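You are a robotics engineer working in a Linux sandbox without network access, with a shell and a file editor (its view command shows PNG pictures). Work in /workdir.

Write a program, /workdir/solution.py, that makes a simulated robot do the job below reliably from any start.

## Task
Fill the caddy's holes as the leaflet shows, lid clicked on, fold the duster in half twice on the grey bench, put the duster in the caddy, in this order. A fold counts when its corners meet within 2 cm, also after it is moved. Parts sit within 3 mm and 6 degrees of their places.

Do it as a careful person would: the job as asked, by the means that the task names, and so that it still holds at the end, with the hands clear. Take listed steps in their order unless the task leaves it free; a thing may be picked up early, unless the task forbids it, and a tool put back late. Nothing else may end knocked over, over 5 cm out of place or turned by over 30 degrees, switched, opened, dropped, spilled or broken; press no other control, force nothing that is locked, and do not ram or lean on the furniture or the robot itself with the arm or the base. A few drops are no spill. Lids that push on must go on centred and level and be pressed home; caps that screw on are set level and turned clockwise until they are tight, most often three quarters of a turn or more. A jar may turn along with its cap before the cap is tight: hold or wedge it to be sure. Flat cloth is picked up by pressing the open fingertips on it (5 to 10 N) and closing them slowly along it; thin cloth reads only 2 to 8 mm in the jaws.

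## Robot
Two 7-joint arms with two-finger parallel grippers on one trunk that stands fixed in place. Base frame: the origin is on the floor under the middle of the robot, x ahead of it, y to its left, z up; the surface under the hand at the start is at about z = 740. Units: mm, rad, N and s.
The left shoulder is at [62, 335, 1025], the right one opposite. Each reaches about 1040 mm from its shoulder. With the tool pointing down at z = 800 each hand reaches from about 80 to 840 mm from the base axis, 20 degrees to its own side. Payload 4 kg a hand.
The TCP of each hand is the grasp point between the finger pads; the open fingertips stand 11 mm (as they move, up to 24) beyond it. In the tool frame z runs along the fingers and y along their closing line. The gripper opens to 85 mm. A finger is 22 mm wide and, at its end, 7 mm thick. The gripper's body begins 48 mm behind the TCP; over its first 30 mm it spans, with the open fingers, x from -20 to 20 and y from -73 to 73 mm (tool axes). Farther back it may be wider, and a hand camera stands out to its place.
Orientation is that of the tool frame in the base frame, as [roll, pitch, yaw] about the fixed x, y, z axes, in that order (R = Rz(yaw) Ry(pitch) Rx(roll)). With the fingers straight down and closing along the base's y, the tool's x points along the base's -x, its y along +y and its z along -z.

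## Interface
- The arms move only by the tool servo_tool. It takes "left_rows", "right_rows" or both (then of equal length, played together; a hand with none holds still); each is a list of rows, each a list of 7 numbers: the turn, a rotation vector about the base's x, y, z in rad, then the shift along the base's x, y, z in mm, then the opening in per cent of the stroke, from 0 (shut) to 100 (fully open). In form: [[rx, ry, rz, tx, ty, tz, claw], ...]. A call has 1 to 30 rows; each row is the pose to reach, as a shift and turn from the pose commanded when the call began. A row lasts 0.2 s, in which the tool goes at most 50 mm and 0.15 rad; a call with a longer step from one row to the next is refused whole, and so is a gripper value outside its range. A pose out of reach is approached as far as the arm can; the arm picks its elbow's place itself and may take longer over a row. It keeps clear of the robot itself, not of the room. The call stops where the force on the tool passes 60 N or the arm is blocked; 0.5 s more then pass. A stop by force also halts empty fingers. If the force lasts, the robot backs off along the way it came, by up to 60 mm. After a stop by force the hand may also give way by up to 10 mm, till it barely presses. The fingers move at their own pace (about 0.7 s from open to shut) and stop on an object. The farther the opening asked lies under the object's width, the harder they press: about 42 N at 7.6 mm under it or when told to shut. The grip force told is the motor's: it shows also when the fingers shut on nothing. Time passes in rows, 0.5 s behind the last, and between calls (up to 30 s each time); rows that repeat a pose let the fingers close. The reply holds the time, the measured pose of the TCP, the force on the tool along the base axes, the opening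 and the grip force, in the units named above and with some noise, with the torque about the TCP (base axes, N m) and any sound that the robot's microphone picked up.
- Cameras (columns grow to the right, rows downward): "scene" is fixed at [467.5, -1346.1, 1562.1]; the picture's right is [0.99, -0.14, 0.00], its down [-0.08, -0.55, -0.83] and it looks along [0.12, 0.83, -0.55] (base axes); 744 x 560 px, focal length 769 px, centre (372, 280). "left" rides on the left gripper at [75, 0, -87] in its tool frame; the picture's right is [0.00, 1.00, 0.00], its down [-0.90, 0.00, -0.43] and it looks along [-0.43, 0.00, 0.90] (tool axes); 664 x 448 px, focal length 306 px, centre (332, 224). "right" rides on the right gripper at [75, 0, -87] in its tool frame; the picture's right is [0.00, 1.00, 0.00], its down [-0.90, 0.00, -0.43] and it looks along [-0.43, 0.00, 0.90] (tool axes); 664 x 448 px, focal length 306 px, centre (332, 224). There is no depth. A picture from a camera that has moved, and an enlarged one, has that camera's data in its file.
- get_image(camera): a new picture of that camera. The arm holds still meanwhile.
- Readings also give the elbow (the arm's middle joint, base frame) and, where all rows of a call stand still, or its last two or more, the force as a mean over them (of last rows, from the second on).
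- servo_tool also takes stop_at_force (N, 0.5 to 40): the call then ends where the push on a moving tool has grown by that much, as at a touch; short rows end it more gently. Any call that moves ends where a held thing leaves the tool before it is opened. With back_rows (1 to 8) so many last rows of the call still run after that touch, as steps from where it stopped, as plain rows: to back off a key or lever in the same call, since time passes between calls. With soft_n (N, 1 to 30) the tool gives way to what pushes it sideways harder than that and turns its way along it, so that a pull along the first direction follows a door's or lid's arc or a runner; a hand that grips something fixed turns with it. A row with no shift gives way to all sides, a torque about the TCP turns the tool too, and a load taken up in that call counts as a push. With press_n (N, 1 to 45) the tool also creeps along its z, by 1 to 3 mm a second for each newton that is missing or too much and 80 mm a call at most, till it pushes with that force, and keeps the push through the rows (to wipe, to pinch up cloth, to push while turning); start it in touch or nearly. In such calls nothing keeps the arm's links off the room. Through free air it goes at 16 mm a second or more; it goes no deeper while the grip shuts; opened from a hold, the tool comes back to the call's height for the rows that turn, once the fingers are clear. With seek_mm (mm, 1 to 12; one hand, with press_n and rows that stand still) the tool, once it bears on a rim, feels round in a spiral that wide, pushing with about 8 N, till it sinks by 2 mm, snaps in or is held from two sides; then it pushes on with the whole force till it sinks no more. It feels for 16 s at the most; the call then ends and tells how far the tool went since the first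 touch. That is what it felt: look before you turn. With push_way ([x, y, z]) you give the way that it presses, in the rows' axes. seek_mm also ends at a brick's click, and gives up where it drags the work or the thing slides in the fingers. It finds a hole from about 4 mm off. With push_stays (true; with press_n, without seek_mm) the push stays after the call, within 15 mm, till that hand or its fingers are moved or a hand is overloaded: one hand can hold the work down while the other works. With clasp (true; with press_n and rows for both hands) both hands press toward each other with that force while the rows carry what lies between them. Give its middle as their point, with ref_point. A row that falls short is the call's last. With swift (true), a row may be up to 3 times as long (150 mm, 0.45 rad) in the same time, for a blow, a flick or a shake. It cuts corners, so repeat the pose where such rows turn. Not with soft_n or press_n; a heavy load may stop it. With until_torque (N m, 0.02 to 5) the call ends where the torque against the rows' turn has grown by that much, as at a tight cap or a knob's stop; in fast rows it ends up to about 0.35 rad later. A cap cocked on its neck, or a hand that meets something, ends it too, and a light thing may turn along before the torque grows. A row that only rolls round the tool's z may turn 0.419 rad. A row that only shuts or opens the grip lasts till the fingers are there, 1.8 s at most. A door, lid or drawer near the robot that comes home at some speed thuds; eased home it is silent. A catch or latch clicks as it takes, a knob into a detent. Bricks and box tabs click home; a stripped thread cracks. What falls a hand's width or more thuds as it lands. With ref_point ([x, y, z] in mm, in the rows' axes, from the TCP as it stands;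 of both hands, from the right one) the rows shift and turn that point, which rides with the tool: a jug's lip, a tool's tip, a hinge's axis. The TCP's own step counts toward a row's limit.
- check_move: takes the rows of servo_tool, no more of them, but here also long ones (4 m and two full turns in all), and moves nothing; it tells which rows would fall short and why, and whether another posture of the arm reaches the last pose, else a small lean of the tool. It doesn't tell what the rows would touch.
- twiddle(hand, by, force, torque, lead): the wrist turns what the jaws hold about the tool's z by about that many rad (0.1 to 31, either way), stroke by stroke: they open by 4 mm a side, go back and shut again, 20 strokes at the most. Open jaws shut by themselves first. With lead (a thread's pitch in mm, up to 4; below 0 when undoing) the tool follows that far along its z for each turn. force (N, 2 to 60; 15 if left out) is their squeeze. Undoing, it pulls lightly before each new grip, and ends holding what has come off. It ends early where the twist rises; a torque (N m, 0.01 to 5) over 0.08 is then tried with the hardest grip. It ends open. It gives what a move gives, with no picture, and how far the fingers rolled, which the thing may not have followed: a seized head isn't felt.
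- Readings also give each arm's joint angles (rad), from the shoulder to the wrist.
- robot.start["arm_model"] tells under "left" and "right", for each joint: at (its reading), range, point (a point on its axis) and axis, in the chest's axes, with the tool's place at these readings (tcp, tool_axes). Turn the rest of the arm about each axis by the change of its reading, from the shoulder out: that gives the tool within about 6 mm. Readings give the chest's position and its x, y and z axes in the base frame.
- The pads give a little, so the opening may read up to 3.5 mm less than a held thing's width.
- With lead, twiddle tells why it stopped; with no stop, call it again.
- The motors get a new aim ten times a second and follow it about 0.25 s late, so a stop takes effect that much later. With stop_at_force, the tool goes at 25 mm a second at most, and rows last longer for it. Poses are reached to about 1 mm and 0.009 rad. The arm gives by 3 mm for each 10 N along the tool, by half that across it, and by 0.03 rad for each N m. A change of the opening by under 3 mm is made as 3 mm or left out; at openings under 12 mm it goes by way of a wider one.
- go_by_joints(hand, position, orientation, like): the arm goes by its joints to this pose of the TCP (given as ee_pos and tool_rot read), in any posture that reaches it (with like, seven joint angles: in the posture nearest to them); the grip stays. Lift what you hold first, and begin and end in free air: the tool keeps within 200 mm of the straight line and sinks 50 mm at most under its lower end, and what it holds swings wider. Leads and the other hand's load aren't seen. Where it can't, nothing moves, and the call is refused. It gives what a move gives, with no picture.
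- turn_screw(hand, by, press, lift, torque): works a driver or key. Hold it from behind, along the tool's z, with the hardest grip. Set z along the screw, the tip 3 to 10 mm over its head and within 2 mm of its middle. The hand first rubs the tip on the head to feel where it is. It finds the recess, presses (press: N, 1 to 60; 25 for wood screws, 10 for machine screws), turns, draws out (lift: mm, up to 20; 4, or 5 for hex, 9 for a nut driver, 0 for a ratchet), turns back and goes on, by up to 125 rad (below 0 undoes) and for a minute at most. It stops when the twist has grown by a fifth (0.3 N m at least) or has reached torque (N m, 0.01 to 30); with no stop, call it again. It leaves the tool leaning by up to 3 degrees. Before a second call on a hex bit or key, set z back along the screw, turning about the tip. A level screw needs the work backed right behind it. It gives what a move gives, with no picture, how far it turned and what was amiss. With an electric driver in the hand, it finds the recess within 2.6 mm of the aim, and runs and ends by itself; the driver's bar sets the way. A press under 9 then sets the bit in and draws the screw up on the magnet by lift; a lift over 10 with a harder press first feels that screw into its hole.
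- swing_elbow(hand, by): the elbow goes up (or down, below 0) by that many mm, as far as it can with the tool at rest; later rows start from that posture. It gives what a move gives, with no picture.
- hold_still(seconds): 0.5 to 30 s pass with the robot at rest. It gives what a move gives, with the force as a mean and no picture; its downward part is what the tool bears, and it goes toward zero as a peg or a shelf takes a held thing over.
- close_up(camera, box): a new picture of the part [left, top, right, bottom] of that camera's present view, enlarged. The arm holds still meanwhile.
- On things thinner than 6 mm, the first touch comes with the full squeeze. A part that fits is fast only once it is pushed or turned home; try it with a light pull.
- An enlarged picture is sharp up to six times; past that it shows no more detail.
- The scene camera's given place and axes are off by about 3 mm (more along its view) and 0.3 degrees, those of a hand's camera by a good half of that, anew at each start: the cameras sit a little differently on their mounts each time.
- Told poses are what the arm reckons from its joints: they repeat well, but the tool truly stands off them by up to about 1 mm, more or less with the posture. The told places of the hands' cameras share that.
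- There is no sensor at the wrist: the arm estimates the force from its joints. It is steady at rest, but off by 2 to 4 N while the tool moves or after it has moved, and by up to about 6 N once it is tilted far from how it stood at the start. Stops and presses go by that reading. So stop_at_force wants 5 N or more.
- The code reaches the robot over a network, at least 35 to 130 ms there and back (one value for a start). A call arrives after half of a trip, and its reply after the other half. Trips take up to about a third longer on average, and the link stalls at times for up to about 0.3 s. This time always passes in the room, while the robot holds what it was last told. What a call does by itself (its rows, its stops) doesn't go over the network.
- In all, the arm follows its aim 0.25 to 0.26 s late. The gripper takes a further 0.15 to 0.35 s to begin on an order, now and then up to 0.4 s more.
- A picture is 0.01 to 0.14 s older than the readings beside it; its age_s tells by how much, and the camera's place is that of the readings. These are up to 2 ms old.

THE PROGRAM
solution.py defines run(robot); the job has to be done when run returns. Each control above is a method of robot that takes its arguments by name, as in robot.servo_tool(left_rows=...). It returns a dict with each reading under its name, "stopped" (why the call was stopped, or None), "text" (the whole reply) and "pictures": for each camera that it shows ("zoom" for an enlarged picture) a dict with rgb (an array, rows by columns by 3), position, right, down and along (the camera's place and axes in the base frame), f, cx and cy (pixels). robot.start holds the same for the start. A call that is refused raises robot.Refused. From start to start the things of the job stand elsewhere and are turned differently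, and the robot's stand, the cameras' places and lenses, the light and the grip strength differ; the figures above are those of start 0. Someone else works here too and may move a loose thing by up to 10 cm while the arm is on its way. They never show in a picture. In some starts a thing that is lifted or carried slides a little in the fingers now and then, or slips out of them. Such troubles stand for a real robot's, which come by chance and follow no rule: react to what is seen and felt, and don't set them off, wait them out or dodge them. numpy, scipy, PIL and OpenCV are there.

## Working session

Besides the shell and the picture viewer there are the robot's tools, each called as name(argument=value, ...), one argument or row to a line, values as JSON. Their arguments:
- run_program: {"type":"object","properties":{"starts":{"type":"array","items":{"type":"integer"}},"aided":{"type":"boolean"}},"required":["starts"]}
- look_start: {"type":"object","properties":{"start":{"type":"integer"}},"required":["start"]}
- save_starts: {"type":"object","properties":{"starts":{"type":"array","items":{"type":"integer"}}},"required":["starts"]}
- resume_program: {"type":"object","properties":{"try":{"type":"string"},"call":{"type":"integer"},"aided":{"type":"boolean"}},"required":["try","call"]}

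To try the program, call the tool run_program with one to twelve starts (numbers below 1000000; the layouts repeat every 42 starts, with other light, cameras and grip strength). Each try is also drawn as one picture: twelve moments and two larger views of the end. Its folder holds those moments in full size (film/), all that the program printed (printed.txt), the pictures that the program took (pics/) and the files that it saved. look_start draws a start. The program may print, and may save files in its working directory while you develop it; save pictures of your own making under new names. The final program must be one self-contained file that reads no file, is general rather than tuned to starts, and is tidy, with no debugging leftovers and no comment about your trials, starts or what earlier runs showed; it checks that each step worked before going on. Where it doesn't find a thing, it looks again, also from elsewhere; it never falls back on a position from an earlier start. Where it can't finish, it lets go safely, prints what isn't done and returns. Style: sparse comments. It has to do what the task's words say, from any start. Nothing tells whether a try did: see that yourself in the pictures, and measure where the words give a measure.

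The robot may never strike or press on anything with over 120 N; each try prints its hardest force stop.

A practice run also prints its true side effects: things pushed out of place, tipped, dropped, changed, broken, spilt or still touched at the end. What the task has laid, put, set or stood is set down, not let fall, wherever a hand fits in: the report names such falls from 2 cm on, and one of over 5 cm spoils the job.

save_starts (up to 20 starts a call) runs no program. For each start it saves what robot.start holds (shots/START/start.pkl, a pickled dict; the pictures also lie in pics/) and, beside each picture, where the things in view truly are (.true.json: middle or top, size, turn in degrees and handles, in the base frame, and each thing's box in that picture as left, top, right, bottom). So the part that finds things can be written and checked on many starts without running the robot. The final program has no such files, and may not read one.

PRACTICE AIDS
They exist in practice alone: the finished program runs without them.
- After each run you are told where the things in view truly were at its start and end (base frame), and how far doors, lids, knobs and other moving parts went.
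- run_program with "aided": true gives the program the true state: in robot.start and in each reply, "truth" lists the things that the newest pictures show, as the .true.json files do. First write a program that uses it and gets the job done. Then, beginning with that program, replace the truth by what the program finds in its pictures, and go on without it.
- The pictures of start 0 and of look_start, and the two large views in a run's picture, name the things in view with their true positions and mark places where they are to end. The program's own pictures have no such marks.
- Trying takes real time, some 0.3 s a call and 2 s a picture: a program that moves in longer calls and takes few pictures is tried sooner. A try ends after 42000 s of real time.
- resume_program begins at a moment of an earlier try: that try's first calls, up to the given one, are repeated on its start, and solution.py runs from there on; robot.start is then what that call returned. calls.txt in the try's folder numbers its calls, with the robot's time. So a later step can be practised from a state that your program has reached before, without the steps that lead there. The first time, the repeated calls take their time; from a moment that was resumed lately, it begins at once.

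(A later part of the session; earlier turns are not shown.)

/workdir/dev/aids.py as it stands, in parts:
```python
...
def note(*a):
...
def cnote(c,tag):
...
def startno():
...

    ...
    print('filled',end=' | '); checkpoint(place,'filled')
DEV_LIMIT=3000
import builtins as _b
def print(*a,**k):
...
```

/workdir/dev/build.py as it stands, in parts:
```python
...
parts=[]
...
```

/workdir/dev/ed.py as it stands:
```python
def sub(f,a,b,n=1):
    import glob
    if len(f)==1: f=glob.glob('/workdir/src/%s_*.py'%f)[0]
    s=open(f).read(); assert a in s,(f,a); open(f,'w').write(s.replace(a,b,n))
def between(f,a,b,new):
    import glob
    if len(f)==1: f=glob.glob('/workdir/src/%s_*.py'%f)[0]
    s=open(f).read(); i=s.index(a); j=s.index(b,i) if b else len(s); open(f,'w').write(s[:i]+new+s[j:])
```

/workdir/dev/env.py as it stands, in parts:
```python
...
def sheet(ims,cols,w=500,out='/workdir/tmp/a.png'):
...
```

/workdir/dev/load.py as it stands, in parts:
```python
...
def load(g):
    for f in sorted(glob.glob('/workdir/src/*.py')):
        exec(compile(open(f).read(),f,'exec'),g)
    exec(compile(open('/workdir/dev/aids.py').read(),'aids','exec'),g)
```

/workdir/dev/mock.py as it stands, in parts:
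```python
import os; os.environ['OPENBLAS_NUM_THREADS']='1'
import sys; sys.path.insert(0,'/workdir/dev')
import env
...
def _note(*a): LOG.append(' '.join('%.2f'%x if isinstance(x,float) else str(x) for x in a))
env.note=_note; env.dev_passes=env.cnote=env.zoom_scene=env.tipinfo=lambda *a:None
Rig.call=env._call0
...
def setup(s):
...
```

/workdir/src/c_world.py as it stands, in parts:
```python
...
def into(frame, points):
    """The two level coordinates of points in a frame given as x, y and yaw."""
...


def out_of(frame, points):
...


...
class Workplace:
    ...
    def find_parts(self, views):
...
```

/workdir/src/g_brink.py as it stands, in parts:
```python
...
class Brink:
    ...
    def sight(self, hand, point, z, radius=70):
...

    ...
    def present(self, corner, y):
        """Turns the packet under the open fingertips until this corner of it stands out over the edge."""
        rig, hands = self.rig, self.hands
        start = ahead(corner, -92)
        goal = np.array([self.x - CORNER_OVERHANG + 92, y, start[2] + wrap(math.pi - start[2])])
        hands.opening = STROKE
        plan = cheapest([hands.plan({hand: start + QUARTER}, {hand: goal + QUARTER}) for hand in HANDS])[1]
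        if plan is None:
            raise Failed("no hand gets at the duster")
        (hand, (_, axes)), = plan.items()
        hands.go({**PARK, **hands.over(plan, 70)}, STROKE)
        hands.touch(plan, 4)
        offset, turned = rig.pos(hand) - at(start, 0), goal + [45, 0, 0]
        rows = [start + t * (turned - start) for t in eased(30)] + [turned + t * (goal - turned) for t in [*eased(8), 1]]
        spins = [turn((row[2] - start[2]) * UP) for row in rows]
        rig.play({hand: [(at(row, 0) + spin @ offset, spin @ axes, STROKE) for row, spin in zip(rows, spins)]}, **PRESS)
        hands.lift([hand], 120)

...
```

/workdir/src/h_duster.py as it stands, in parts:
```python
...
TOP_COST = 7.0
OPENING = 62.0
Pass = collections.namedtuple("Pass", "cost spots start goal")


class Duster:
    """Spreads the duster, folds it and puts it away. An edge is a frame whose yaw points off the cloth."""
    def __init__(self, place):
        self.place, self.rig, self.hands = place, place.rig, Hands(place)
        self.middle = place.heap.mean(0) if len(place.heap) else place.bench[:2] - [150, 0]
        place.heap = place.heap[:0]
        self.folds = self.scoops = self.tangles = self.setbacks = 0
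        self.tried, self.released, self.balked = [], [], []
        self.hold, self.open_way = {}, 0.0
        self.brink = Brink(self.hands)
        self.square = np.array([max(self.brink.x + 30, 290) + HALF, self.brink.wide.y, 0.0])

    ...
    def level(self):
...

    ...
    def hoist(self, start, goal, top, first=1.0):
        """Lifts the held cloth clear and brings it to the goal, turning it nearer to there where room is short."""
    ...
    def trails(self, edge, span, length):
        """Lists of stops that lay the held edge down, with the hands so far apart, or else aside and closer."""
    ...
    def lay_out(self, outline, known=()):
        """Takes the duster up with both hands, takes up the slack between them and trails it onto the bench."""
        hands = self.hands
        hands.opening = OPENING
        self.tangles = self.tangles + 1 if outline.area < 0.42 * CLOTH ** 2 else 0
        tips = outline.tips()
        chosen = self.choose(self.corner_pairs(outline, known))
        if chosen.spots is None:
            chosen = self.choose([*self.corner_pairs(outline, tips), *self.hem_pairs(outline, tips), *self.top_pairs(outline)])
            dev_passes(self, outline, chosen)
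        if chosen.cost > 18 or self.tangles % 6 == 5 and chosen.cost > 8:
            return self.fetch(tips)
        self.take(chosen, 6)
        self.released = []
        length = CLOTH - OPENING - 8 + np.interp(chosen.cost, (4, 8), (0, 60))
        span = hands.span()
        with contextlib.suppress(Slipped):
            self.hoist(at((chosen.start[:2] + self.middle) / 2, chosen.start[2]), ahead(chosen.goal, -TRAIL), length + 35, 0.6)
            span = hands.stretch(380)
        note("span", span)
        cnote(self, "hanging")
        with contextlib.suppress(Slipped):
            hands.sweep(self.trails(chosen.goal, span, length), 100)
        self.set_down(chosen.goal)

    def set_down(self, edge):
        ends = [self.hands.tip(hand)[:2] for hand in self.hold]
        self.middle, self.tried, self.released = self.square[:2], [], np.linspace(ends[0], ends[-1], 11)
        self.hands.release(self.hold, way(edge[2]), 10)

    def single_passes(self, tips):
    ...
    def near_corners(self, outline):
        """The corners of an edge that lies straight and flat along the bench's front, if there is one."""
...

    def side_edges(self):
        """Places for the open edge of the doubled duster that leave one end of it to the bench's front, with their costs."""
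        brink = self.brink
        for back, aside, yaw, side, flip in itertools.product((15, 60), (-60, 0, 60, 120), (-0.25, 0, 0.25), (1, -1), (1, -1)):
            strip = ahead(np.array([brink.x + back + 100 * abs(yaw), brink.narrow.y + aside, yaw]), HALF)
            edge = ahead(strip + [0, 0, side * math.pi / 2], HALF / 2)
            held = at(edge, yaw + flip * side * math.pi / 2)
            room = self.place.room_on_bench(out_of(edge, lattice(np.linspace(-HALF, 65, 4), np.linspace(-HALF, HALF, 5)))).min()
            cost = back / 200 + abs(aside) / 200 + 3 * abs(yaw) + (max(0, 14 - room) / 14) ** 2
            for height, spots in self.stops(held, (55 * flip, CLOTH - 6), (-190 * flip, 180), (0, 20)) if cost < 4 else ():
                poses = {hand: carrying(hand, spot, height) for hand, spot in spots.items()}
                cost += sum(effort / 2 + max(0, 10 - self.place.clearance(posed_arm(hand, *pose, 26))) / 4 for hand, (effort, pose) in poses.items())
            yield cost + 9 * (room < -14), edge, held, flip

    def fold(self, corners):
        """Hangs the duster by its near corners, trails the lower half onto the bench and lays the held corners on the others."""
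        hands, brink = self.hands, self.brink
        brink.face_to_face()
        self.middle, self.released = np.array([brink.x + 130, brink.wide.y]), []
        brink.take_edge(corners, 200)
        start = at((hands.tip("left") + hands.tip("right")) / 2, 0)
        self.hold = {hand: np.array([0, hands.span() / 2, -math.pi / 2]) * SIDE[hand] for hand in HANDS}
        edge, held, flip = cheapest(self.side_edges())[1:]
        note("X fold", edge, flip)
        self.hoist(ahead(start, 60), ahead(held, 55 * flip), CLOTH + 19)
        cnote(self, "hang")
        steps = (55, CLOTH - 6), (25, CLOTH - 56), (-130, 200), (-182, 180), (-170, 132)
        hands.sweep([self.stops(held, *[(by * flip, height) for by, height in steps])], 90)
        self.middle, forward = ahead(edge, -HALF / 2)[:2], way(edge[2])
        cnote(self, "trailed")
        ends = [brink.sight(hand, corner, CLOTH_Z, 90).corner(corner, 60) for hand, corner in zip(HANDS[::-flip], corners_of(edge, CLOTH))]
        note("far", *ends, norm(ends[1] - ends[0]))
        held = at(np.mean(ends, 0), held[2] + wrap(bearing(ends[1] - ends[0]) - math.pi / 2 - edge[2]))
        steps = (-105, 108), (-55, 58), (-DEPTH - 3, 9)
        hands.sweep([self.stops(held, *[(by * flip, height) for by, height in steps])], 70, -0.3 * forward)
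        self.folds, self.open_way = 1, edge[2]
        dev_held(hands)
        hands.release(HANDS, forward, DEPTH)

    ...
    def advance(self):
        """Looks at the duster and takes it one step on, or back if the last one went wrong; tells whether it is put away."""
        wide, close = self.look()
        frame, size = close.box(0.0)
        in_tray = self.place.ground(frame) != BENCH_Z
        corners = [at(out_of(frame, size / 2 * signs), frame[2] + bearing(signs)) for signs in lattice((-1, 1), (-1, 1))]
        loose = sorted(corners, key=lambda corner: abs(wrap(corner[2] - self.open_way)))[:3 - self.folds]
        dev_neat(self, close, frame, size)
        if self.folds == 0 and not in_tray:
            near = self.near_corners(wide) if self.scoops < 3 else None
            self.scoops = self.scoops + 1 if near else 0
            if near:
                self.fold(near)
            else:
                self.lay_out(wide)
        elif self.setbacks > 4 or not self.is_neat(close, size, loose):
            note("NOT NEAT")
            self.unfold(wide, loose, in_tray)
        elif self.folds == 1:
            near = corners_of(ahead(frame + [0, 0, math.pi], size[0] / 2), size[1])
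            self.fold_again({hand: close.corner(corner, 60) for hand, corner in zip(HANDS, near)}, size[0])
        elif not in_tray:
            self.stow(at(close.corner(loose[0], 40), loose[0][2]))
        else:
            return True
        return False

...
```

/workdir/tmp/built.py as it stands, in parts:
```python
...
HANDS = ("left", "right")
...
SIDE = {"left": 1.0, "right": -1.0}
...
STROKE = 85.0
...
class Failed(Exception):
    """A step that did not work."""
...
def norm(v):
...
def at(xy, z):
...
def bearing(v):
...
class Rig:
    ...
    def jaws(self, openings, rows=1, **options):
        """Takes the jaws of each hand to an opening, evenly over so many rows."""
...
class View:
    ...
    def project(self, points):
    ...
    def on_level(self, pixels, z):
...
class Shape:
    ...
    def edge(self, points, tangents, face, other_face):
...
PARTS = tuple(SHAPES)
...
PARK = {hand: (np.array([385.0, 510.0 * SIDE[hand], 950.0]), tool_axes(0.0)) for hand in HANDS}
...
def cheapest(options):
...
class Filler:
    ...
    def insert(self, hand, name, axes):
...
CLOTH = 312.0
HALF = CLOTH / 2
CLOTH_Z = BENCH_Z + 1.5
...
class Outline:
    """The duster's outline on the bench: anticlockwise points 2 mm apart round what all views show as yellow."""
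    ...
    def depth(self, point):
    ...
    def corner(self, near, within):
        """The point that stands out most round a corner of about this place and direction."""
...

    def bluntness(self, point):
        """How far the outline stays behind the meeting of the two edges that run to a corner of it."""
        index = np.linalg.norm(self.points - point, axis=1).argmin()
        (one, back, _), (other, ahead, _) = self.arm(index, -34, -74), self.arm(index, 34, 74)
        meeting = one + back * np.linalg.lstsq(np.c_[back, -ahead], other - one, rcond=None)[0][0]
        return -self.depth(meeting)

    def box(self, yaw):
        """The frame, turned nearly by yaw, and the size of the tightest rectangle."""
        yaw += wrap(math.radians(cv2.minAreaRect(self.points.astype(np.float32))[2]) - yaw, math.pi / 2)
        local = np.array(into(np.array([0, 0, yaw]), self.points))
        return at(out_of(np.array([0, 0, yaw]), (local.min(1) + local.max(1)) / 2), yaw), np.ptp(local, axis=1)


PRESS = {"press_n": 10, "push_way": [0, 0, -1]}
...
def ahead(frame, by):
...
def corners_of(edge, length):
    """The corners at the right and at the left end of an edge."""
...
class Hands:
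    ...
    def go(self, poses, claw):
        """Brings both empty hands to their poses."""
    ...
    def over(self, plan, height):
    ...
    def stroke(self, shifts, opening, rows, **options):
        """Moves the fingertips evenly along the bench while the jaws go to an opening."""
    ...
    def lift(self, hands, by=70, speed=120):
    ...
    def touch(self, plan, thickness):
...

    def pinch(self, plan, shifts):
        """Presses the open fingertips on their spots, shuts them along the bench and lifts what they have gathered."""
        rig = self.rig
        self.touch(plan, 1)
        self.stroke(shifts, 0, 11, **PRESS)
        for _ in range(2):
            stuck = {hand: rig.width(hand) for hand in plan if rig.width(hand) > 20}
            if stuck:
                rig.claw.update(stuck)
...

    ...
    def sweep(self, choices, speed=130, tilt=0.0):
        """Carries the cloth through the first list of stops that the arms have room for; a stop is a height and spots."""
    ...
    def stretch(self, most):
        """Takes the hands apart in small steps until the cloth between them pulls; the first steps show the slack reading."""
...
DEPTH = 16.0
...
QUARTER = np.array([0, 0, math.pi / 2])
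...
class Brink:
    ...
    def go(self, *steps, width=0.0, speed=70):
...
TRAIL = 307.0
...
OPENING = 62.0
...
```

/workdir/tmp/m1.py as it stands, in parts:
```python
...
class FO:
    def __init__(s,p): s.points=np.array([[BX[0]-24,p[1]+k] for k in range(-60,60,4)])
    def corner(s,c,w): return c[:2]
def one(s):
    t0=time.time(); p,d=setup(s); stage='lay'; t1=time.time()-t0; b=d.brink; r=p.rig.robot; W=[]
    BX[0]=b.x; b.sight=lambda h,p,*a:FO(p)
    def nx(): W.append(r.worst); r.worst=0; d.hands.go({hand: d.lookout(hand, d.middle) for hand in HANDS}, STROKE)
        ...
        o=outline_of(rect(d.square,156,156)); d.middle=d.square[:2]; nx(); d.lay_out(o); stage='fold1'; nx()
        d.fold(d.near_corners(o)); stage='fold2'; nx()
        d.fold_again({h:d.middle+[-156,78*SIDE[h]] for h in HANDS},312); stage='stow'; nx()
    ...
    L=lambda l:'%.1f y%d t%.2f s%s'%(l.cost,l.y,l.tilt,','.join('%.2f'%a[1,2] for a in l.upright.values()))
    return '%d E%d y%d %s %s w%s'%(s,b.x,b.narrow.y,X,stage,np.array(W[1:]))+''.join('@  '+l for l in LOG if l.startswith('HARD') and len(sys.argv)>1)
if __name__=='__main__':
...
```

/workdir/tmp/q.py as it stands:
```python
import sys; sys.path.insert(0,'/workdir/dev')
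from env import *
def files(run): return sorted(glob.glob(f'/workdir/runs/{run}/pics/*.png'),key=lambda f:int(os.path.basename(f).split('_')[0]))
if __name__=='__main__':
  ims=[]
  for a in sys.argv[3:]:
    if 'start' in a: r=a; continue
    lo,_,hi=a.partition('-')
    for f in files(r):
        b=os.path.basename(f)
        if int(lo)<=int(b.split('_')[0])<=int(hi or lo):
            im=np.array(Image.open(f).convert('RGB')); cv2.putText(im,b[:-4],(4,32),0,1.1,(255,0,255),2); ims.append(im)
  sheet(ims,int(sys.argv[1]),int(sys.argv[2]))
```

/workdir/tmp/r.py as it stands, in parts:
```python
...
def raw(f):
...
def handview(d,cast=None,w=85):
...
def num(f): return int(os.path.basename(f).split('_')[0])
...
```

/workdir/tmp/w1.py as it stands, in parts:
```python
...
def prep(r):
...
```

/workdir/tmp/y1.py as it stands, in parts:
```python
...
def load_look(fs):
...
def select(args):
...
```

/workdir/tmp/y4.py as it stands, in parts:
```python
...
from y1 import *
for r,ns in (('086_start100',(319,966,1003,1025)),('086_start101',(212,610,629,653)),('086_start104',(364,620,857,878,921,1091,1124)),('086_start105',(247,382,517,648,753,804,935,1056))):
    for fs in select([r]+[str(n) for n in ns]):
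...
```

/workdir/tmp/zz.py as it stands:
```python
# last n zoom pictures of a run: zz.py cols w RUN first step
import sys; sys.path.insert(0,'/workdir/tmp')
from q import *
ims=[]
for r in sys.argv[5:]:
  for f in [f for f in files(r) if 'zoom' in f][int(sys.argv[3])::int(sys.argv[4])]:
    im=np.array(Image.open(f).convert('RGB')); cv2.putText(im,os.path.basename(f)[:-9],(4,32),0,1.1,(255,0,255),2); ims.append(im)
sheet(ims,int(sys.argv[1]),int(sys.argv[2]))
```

resume_program(
  try="086_start104",
  call=323,
  aided=true,
)

```text
start 104: the program ran to its end; ended at 656 s after 35 calls; force stops 0; side effects: none; picture: runs/093_start104/film.png
truly, at the start (base frame, mm): wooden caddy middle [638.0, -247.0, 757.0], turned -13.0 degrees; blue polish can middle [571.0, 301.0, 761.0], turned 152.0 degrees; white lime stick middle [444.0, -249.0, 768.0], turned -126.0 degrees; red rouge bar middle [466.0, -28.0, 771.0], turned 93.0 degrees; dabbing brush middle [399.0, 73.0, 781.0], turned 84.0 degrees; can lid middle [470.0, 69.0, 745.0], turned 23.0 degrees; duster middle [672.0, 145.0, 761.0], its own corners [[709.0, 241.0, 741.0], [679.0, 153.0, 741.0], [629.0, -1.0, 741.0], [728.0, 90.0, 741.0]], 22% lying open; grey bench top [725.0, -130.0, 740.0], turned -90.0 degrees; caddy top [648.0, -207.0, 746.0], turned -13.0 degrees
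truly, at the end (base frame, mm): wooden caddy middle [638.0, -247.0, 757.0], turned -13.0 degrees; blue polish can middle [540.0, -339.0, 767.0], turned 46.0 degrees; white lime stick middle [604.0, -355.0, 774.0], turned -154.0 degrees; red rouge bar middle [654.0, -367.0, 777.0], turned 76.0 degrees; dabbing brush middle [700.0, -378.0, 787.0], turned 31.0 degrees; can lid middle [540.0, -339.0, 786.0], turned -30.0 degrees; duster middle [562.0, 135.0, 745.0], its own corners [[437.0, -27.0, 741.0], [474.0, 236.0, 742.0], [603.0, 296.0, 741.0], [627.0, 15.0, 741.0]], 68% lying open; grey bench top [725.0, -130.0, 740.0], turned -90.0 degrees; caddy top [648.0, -206.0, 746.0], turned -13.0 degrees; leaflet middle [921.0, -69.0, 873.0], turned -92.0 degrees
DG 15 2.2 [486. 216. 742.] depth 14.1 behind 18.9
DG 15 2.2 [480. 227. 743.] depth 14.7 behind 17.4
DG 15 5.8 [474. 236. 742.] depth 14.8 behind 20.8
```

```bash
cd /workdir; python3 tmp/zz.py 3 400 3 1 091_start104 092_start104 093_start104
```

```text
(no output)
```

View /workdir/tmp/a.png

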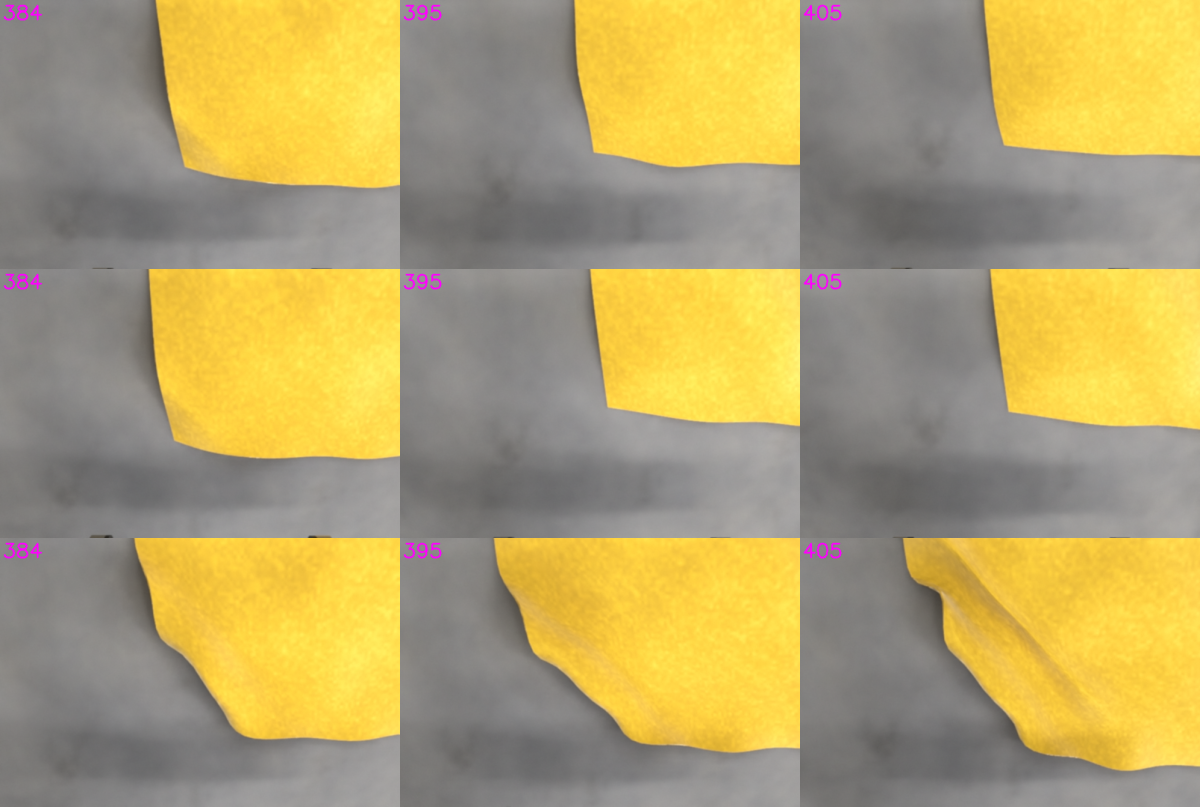

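```bash
cd /workdir; tar xf keep/086_105.tar; cat > tmp/y5.py <<'EOF'
import sys; sys.path.insert(0,'/workdir/tmp')
from y1 import *
def breadth(o,corner,d=9):
    along,side=into(corner,o.points)
    return np.ptp(side[(np.abs(along)<d)&(np.abs(side)<45)])
ims=[]
def crop(v,q,t,r=45,n=200):
    s=np.linspace(r,-r,n); P=out_of(q,np.dstack([*np.meshgrid(s-15,s,indexing='ij'),np.full((n,n),741.5)]))
    im=cv2.remap(v.rgb,v.project(P).astype(np.float32),None,cv2.INTER_CUBIC); cv2.putText(im,t,(2,18),0,.55,(160,0,160),2); ims.append(im)
for r,ns in (('086_start100',(319,966,1003,1025)),('086_start101',(212,610,629,653)),('086_start104',(364,620,857,878,921,1091,1124)),('086_start105',(247,382,517,648,753,804,935,1056))):
    for fs in select([r]+[str(n) for n in ns]):
        o,V=load_look(fs); c=Outline(V,o.middle)
        P=[c.points[np.argmax(c.points@[-1,s])] for s in (1,-1)]; b=bearing(P[0]-P[1])
        for p,a in zip(P,(b+math.pi/4,b+3*math.pi/4)):
            q=at(c.corner(at(p,a),40),a); crop(V[0],q,'%d %.0f %.0f/%.0f'%(num(fs[0]),c.bluntness(q[:2]),breadth(c,q,6),breadth(c,q)))
for r,ns in (('086_start100',(343,344)),('086_start101',(235,236,237,238,677,678)),('086_start104',(389,390,643,644,944,945,1148,1149))):
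    for f in files(r):
        if num(f) in ns and 'zoom' in f:
            v=handview(raw(f),None,2); p=v.on_level(v.size/2,741.5)[:2]; c=Outline([v],p,least=300)
            a=bearing(p-c.middle); q=c.corner(at(p,a),60); i=np.linalg.norm(c.points-q,axis=1).argmin()
            a=bearing(-c.arm(i,-20,-50)[1]-c.arm(i,20,50)[1]); q=at(c.corner(at(p,a),60),a)
            crop(v,q,'F%d %.0f %.0f/%.0f'%(num(f),c.bluntness(q[:2]),breadth(c,q,6),breadth(c,q)))
sheet(ims,10,190)
EOF
python3 tmp/y5.py
```

```text
(no output)
```

View /workdir/tmp/a.png

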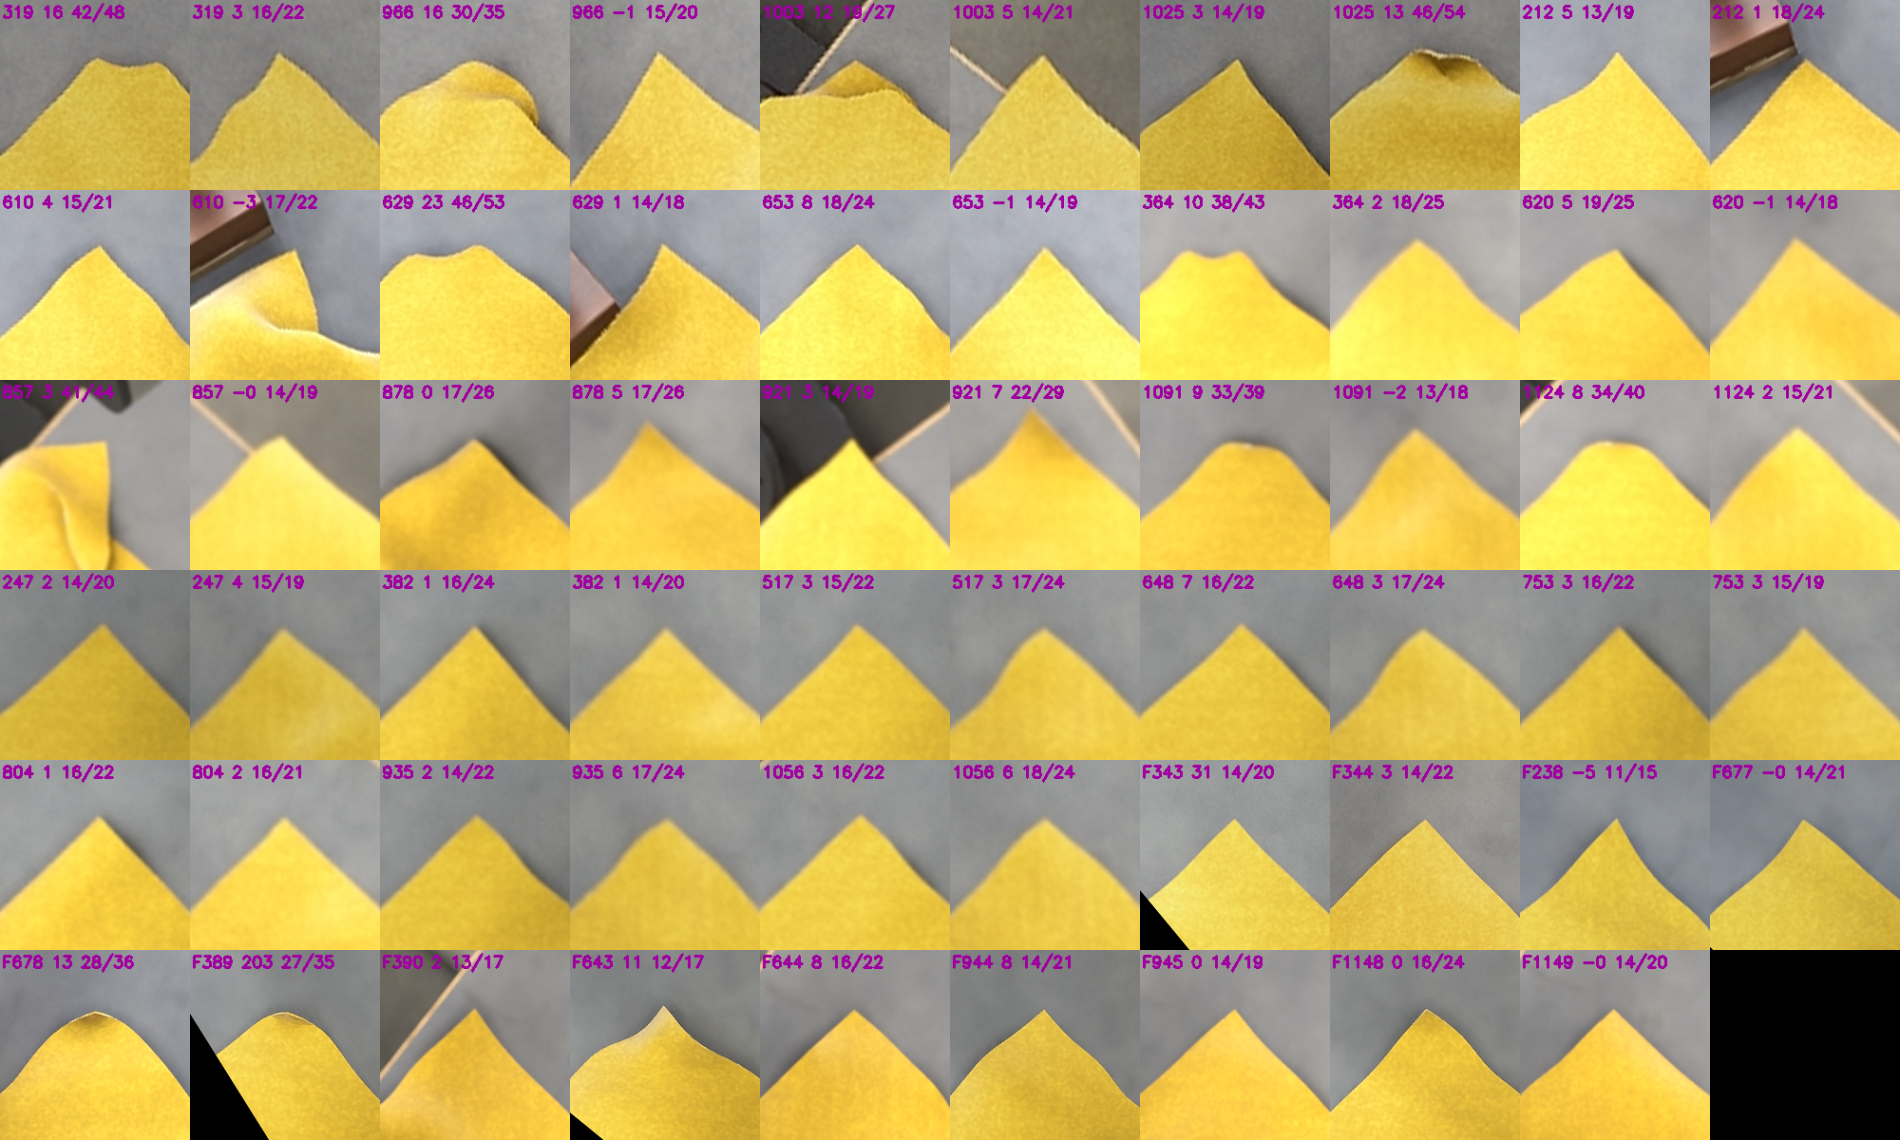

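```bash
cd /workdir && cat > tmp/e1.py <<'EOF'
import sys; sys.path.insert(0,'/workdir/dev')
from ed import *
between('e','    def bluntness(self','    def box(self','''    def dog_ear(self, corner):
        """The middle of the blunt end, if the tip of this corner is turned in."""
        corner = at(self.corner(corner, 60), corner[2])
        along, side = into(corner, self.points)
        side = side[(np.abs(along) < 9) & (np.abs(side) < 45)]
        note("breadth", np.ptp(side))
        return [at(out_of(corner, (0, (side.min() + side.max()) / 2)), corner[2])] * bool(np.ptp(side) > 31)

''')
sub('e','''    def dog_ear(self, corner):
        """The middle of the blunt end, if the tip of this corner is turned in."""
        corner = at(self.corner(corner, 60), corner[2])
        along, side = into(corner, self.points)
        side = side[(np.abs(along) < 9) & (np.abs(side) < 45)]
        note("breadth", np.ptp(side))
        return [at(out_of(corner, (0, (side.min() + side.max()) / 2)), corner[2])] * bool(np.ptp(side) > 31)
''','''    def dog_ears(self, corners):
        """The middles of the blunt ends of those corners whose tips are turned in."""
        for near in corners:
            corner = at(self.corner(near, 60), near[2])
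            along, side = into(corner, self.points)
            side = side[(np.abs(along) < 9) & (np.abs(side) < 45)]
            note("breadth", np.ptp(side))
            if np.ptp(side) > 31:
                yield at(out_of(corner, (0, (side.min() + side.max()) / 2)), corner[2])
''')
sub('f','''    def pinch(self, plan, shifts):''','''    def alight(self, spot, end, opening, thickness):
        """Presses the open fingertips of the handier hand on a spot from which they can go to an end; gives the plan."""
        self.opening = opening
        plan = cheapest([self.plan({hand: spot}, {hand: end}) for hand in HANDS])[1]
        if plan is None:
            raise Failed("no hand gets at the duster")
        self.go({**PARK, **self.over(plan, 70)}, opening)
        self.touch(plan, thickness)
        return plan

    def nip(self, spot):
        """Shuts the jaws on a turned-in corner, which makes it spring out."""
        plan = self.alight(spot, spot, 44.0, 2)
        self.stroke(dict.fromkeys(plan, (0, 0)), 0, 11, **PRESS)
        self.lift(plan, 10)
        self.rig.jaws(dict.fromkeys(plan, 40), 3)
        self.lift(plan, 100)

    def pinch(self, plan, shifts):''')
sub('g','''        hands.opening = STROKE
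        plan = cheapest([hands.plan({hand: start + QUARTER}, {hand: goal + QUARTER}) for hand in HANDS])[1]
        if plan is None:
            raise Failed("no hand gets at the duster")
        (hand, (_, axes)), = plan.items()
        hands.go({**PARK, **hands.over(plan, 70)}, STROKE)
        hands.touch(plan, 4)
''','''        (hand, (_, axes)), = hands.alight(start + QUARTER, goal + QUARTER, STROKE, 4).items()
''')
sub('h','self.folds = self.scoops = self.tangles = self.setbacks = 0','self.folds = self.scoops = self.tangles = self.setbacks = self.ears = 0')
sub('h','OPENING = 62.0\n','OPENING = 62.0\nMOST_EARS = 12\n')
between('h','        self.released = []\n        length = CLOTH - OPENING','    def set_down(self, edge)','''        length = CLOTH - OPENING - 8 + np.interp(chosen.cost, (4, 8), (0, 60))
        self.spread(at((chosen.start[:2] + self.middle) / 2, chosen.start[2]), chosen.goal, length, 380)

    def spread(self, start, goal, length, widest):
        """Hangs the held duster, takes up the slack between the hands and trails it onto the bench."""
        hands, span, self.released = self.hands, self.hands.span(), []
        with contextlib.suppress(Slipped):
            self.hoist(start, ahead(goal, -TRAIL), length + 35, 0.6)
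            span = hands.stretch(widest)
        note("span", span)
        cnote(self, "hanging")
        with contextlib.suppress(Slipped):
            hands.sweep(self.trails(goal, span, length), 100)
        self.set_down(goal)

''')
sub('h','''        """Takes the duster up with both hands, takes up the slack between them and trails it onto the bench."""
        hands = self.hands
        hands.opening = OPENING
''','''        """Takes the duster up with both hands where that promises most, and spreads it."""
        self.hands.opening = OPENING
''')
sub('h','''    def side_edges(self):''','''    def near_ears(self, outline):
        """The turned-in corners at the near edge, if the duster lies open."""
        left, right = (outline.points[np.argmax(outline.points @ [-1, SIDE[hand]])] for hand in HANDS)
        if self.ears > MOST_EARS or outline.area < 0.55 * CLOTH ** 2 or not -55 < norm(left - right) - CLOTH < 11:
            return []
        return list(outline.dog_ears(corners_of(at((left + right) / 2, bearing(left - right) + math.pi / 2), norm(left - right))))

    def open_out(self, wide, close):
        """Folds the duster if it lies ready for that, or else frees a corner of it or lays it out anew."""
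        near, ears = self.near_corners(wide) if self.scoops < 3 else None, self.near_ears(close)
        self.scoops, self.ears = self.scoops + 1 if near and not ears else 0, self.ears + bool(ears)
        if ears and self.ears % 3 and ears[0][0] > self.brink.x + 15:
            dev_say("N")
            self.hands.nip(ahead(ears[0], 4 * (self.ears % 3) - 13) + QUARTER)
        elif self.scoops:
            self.fold(near)
        else:
            self.lay_out(wide)

    def side_edges(self):''')
sub('h','''            near = self.near_corners(wide) if self.scoops < 3 else None
            self.scoops = self.scoops + 1 if near else 0
            if near:
                self.fold(near)
            else:
                self.lay_out(wide)
''','''            self.open_out(wide, close)
''')
sub('h','''        ends = [brink.sight(hand, corner, CLOTH_Z, 90).corner(corner, 60) for hand, corner in zip(HANDS[::-flip], corners_of(edge, CLOTH))]
        note("far", *ends, norm(ends[1] - ends[0]))
''','''        ends, ears = [], []
        for hand, corner in zip(HANDS[::-flip], corners_of(edge, CLOTH)):
            outline = brink.sight(hand, corner, CLOTH_Z, 90)
            ends.append(outline.corner(corner, 60))
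            ears += outline.dog_ears([corner])
        note("far", *ends, norm(ends[1] - ends[0]))
        if ears and self.ears <= MOST_EARS:
            dev_say("EAR")
            self.ears += 3 - self.ears % 3
            return self.spread(ahead(held, -170 * flip), ahead(self.square, HALF + 10), CLOTH - DEPTH, hands.span())
''')
sub('h','self.folds, self.open_way = 1, edge[2]','self.folds, self.open_way, self.ears = 1, edge[2], 0')
open('/workdir/dev/aids.py','a').write("def dev_say(t): print(t,end=' '); note('SAY',t)\n")
sub('/workdir/dev/mock.py',"env.dev_passes=","env.dev_say=env.dev_passes=")
sub('/workdir/tmp/m1.py',"    def corner(s,c,w): return c[:2]\n","    def corner(s,c,w): return c[:2]\n    def dog_ears(s,c): return EARS\nEARS=[]\n")
sub('/workdir/tmp/m1.py',"        d.fold(d.near_corners(o)); stage='fold2'","""        stage='ear'; EARS.append(1); d.fold(d.near_corners(o)); EARS.clear(); nx(); stage='nip'
        for c in corners_of(ahead(d.square,-HALF+30)+[0,0,math.pi],300): d.hands.nip(c+QUARTER); nx()
        stage='fold1'; d.fold(d.near_corners(o)); stage='fold2'""")
sub('/workdir/tmp/m1.py',"    try:\n","    EARS.clear()\n    try:\n")
sub('/workdir/tmp/m1.py',"b.narrow.y,X,stage","b.narrow.y,'',stage")
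EOF
python3 tmp/e1.py; python3 dev/build.py; time python3 tmp/m1.py | paste - - ; grep -h SEEN runs/08[0-5]*/notes.txt | awk '{printf "%s:%.0f/%.0f ", $4,$(NF-1),$NF}'
```

```text
undefined set()
twice []
2621 lines, longest 149
0 E415 y0 ok w[0.7 1. 0.9 0.1 0.8 1.2 0.3]	1 E215 y0 ok w[0. 1. 0.1 0. 1. 1.3 0.2]
2 E465 y0 ok w[1. 0.8 0.6 0.4 1. 1.1 0.8]	3 E215 y0 ok w[0. 0.9 0. 0. 1. 1.3 0.4]
4 E365 y0 ok w[0.5 0.8 0.6 0. 0.7 1.2 0.7]	5 E315 y0 ok w[0. 0.6 0.5 0. 1.2 1.2 0.5]
6 E315 y0 ok w[0. 0.6 0.5 0. 1.2 1.2 0.5]	7 E265 y0 ok w[0. 0.9 0. 0. 1.1 1.3 0. ]
8 E415 y0 ok w[0.7 1. 0.9 0.1 0.8 1.2 0.6]	9 E215 y0 ok w[0. 1. 0. 0. 1. 1.3 0.3]
10 E315 y0 ok w[0. 0.6 0.5 0. 1.2 1.2 0.5]	11 E415 y0 ok w[1.3 1.2 1. 0.1 0.8 1.2 0.9]
12 E265 y0 ok w[0. 0.9 0. 0. 1.1 1.3 0.6]	13 E365 y0 ok w[0.5 0.8 0.6 0. 0.7 1.2 0.2]
14 E415 y0 ok w[1.1 1. 0.7 0. 0.8 1.2 0.3]	15 E465 y0 ok w[1.3 1.3 1.1 0.4 1. 1.1 0.4]
16 E315 y0 ok w[0. 0.6 0.5 0. 1.2 1.2 0.3]	17 E315 y0 ok w[0. 0.8 0.6 0. 1.2 1.2 0.9]
18 E215 y0 ok w[0. 0.9 0. 0. 1. 1.3 0.2]	19 E265 y0 ok w[0. 0.9 0. 0. 1.1 1.3 0.4]
20 E365 y40 ok w[0.6 1. 0.8 0. 1.1 1.2 0.7]	21 E315 y0 ok w[0. 0.6 0.5 0. 1.2 1.2 0.3]
22 E365 y40 ok w[0.9 1. 0.8 0. 1.1 1.2 0.4]	23 E315 y0 ok w[0. 0.6 0.5 0. 1.2 1.2 0.9]
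24 E365 y100 ok w[0.8 0.9 0.7 0. 0.9 1.3 0.5]	25 E415 y0 ok w[0.7 1. 0.9 0.1 0.8 1.2 0.6]
26 E365 y0 ok w[0.5 1.2 1. 0. 0.7 1.2 0.7]	27 E315 y0 ok w[0. 0.6 0.5 0. 1.2 1.2 0. ]
28 E365 y0 ok w[0.5 0.8 0.6 0. 0.7 1.2 0.4]	29 E265 y0 ok w[0. 0.9 0. 0. 1.1 1.3 0.4]
30 E365 y0 ok w[0.5 0.8 0.6 0. 0.7 1.2 0.9]	31 E265 y60 ok w[0. 0.9 0.4 0.1 1.2 1.3 0. ]
32 E265 y0 ok w[0. 0.9 0. 0. 1.1 1.3 0.7]	33 E465 y0 ok w[1. 0.8 0.6 0.4 1. 1.1 0.6]
34 E315 y0 ok w[0. 0.6 0.1 0. 1.2 1.2 0.5]	35 E415 y0 ok w[0.7 0.7 0.5 0.1 0.8 1.2 0.5]
36 E315 y-60 ok w[0.3 0.7 0.6 0.3 0.7 1.3 0.5]	37 E315 y0 ok w[0. 0.6 0.5 0. 1.2 1.2 0.5]
38 E315 y0 ok w[0. 0.7 0.5 0. 1.2 1.2 1. ]	39 E215 y0 ok w[0. 0.9 0. 0. 1. 1.3 0.6]
40 E365 y0 ok w[0.6 1.3 1. 0. 0.7 1.2 0.4]	41 E365 y0 ok w[0.5 0.8 0.6 0. 0.7 1.2 0.4]
real	1m28.934s
user	2m51.747s
sys	0m0.105s
```

```bash
cd /workdir && ls runs | tail -50 | tr '\n' ' '; grep -h "NEAT [123]" runs/08[0-5]*/notes.txt | awk '{printf "%s:%.0f ", $4,$NF}'; grep -l SEEN runs/*/notes.txt | head; cat dev/passes.py; cat dev/n.sh
```

```text
082_start25 082_start26 082_start27 082_start31 082_start43 082_start45 082_start60 082_start8 083_start84 083_start85 083_start86 083_start87 083_start88 083_start89 083_start90 083_start91 083_start92 083_start93 084_start25 084_start26 084_start31 084_start32 084_start33 084_start34 084_start35 084_start37 084_start38 084_start43 084_start45 084_start60 085_start33 086_start100 086_start101 086_start102 086_start103 086_start104 086_start105 086_start106 086_start107 086_start108 086_start111 086_start112 086_start113 087_start105 088_start104 089_start104 090_start104 091_start104 092_start104 093_start104 1:10 1:7 2:12 3:13 1:9 2:9 3:15 1:5 2:14 3:12 1:11 2:6 3:17 1:15 1:13 2:11 3:29 1:6 1:6 2:9 3:27 1:13 2:11 3:14 1:8 2:9 3:9 1:6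 2:11 3:11 1:7 2:7 3:12 1:12 2:14 3:13 1:19 2:10 3:13 1:17 2:5 3:11 1:5 2:10 3:13 1:1 2:8 3:8 1:7 2:6 3:10 1:12 2:11 3:16 1:4 2:7 3:8 import sys,re,glob
for f in sorted(glob.glob('/workdir/runs/%s_start*/notes.txt'%sys.argv[1])):
    if len(sys.argv)>2 and f.split('start')[1].split('/')[0] not in sys.argv[2:]: continue
    o=''; on=False
    for l in open(f):
        if 'NEAT' in l:
            on=True; m=re.search(r'\[(\d+) .*NEAT (\d) \[(.*)\] ([\d.]+) (\w+) gap ([\d.]+)',l); a,b=map(float,m[3].split())
            o+=' | %s'%('%.2f'%(a*b*float(m[4])/312**2) if m[2]=='0' else '%s:GAP%d'%(m[2],float(m[6])))
        elif not on: continue
        elif 'PASS' in l:
            m=re.search(r'PASS (\w+) ([\d.]+) 0 (\[.*?\]) ',l); o+=' c%d'%float(m[2])+''.join('(%d,%d)'%t for t in eval(m[3]))
        elif '] span' in l: o+=' s%d'%float(l.split()[-1])
        elif 'TROUBLE' in l: o+=' !'+l.split('TROUBLE')[1][5:25].strip()
    print(f.split('/')[-2],o)
#!/bin/bash
# compact notes from a pattern on: dev/n.sh run [from]
sed -n "/${2:-restored}/,\$p" /workdir/runs/$1/notes.txt | tail -n +2 | grep -v '^\[[0-9]* t[0-9]*\] *$' | sed -e 's/ sides .* w / w /' -e 's/^\[\([0-9]*\) t[0-9]*\]/\1/' -e 's/  */ /g' -e 's/, /,/g' -e 's/; the commanded.*//' | cut -c1-200
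```

```bash
cd /workdir && cat > tmp/e1.py <<'EOF'
import sys; sys.path.insert(0,'/workdir/dev')
from ed import *
sub('h','''        if self.ears > MOST_EARS or outline.area < 0.55 * CLOTH ** 2 or not -55 < norm(left - right) - CLOTH < 11:
            return []
        return list(outline.dog_ears(corners_of(at((left + right) / 2, bearing(left - right) + math.pi / 2), norm(left - right))))
''','''        edge, length = at((left + right) / 2, bearing(left - right) + math.pi / 2), norm(left - right)
        lies_open = outline.area > 0.55 * CLOTH ** 2 and -55 < length - CLOTH < 11 and abs(outline.depth(edge)) < 25
        return list(outline.dog_ears(corners_of(edge, length))) if lies_open and self.ears <= MOST_EARS else []
''')
sub('/workdir/dev/aids.py','DEV_LIMIT=3000','DEV_LIMIT=7000')
EOF
python3 tmp/e1.py; python3 dev/build.py; cat > tmp/stub_redo.py <<'EOF'
import os; os.environ['OPENBLAS_NUM_THREADS']='1'
import sys; sys.path.insert(0,'/workdir/dev')
import load; load.load(globals())
_run=run
_neat=Duster.is_neat
def is_neat(self,o,size,c):
    ok=_neat(self,o,size,c); stage=self.folds+(self.level()>CLOTH_Z+1)
    if startno()<100 and startno()!=31 and stage==1+startno()%3 and not getattr(self,'forced',0):
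        self.forced=1; print('FORCED',end=' '); return False
    return ok
Duster.is_neat=is_neat
def run(robot):
    try: return _run(robot)
    except Enough: pass
EOF
cp tmp/stub_redo.py solution.py
cat > tmp/y6.py <<'EOF'
import sys; sys.path.insert(0,'/workdir/tmp'); sys.path.insert(0,'/workdir/dev')
from mock import setup
from y1 import *
import env
def one(fs):
    s=int(fs[0].split('start')[1].split('/')[0]); d=setup(s)[1]
    o,V=load_look(fs); c=Outline(V,o.middle); o.close_views=V
    return num(fs[0]),len(d.near_ears(c)),bool(d.near_corners(o))
if __name__=='__main__':
    import multiprocessing as mp
    for r in ('086_start100','086_start101','086_start104'):
        print([x for x in mp.Pool(2).map(one,select([r,'0-2000'])) if x[1] or x[2]])
    for r,n,folds,w in (('086_start101',245,1,1.57),('086_start101',284,2,.78),('086_start104',364,0,0)):
        fs,=select([r,str(n)]); d=setup(int(r[-3:]))[1]; o,V=load_look(fs); c=Outline(V,o.middle); o.close_views=V
        d.look=lambda:(o,c); d.folds=folds; d.open_way=w; d.middle=o.middle; d.is_neat=lambda *a:False; env.dev_neat=lambda *a:None
        env.note=lambda *a:print(*a) if a[0]=='PASS' else None; env.dev_say=print
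        d.advance()
EOF
python3 tmp/y6.py; cat > tmp/w2.py <<'EOF'
import sys; sys.path.insert(0,'/workdir/tmp')
from w1 import *
import time
def two(r):
    p,V,T=prep(r); t=time.time(); p.find_parts(V)
    return r[-3:],[int(norm(p.parts[n][0][:2]-T[n][:2])) if n in p.parts else None for n in PARTS],int(time.time()-t)
if __name__=='__main__':
    import multiprocessing as mp
    print(*mp.Pool(2).map(two,['086_start108','084_start31','086_start100','086_start107']))
EOF
python3 tmp/w2.py
```

```text
undefined set()
twice []
2621 lines, longest 149
[(319, 1, True), (966, 0, True), (1003, 0, True), (1025, 1, False)]
[(212, 0, True), (629, 1, True), (653, 0, True)]
[(364, 1, False), (620, 0, True), (857, 1, False), (921, 0, True), (1091, 1, True), (1124, 1, True)]
PASS rl 2.9627798795645006 0 [None, None] | [514.4  41.3   1.3] [625.  40.   0.]
PASS r 1.702222364997365 0 [None] | [436.9  35.4   0.9] [ 501.  -106.    -1.6]
N
('108', [1, 1, 0, 3, 0], 6) ('t31', [3, 4, 3, 3, 4], 6) ('100', [1, 2, 2, 3, 3], 6) ('107', [0, 2, 0, 1, 1], 6)
```

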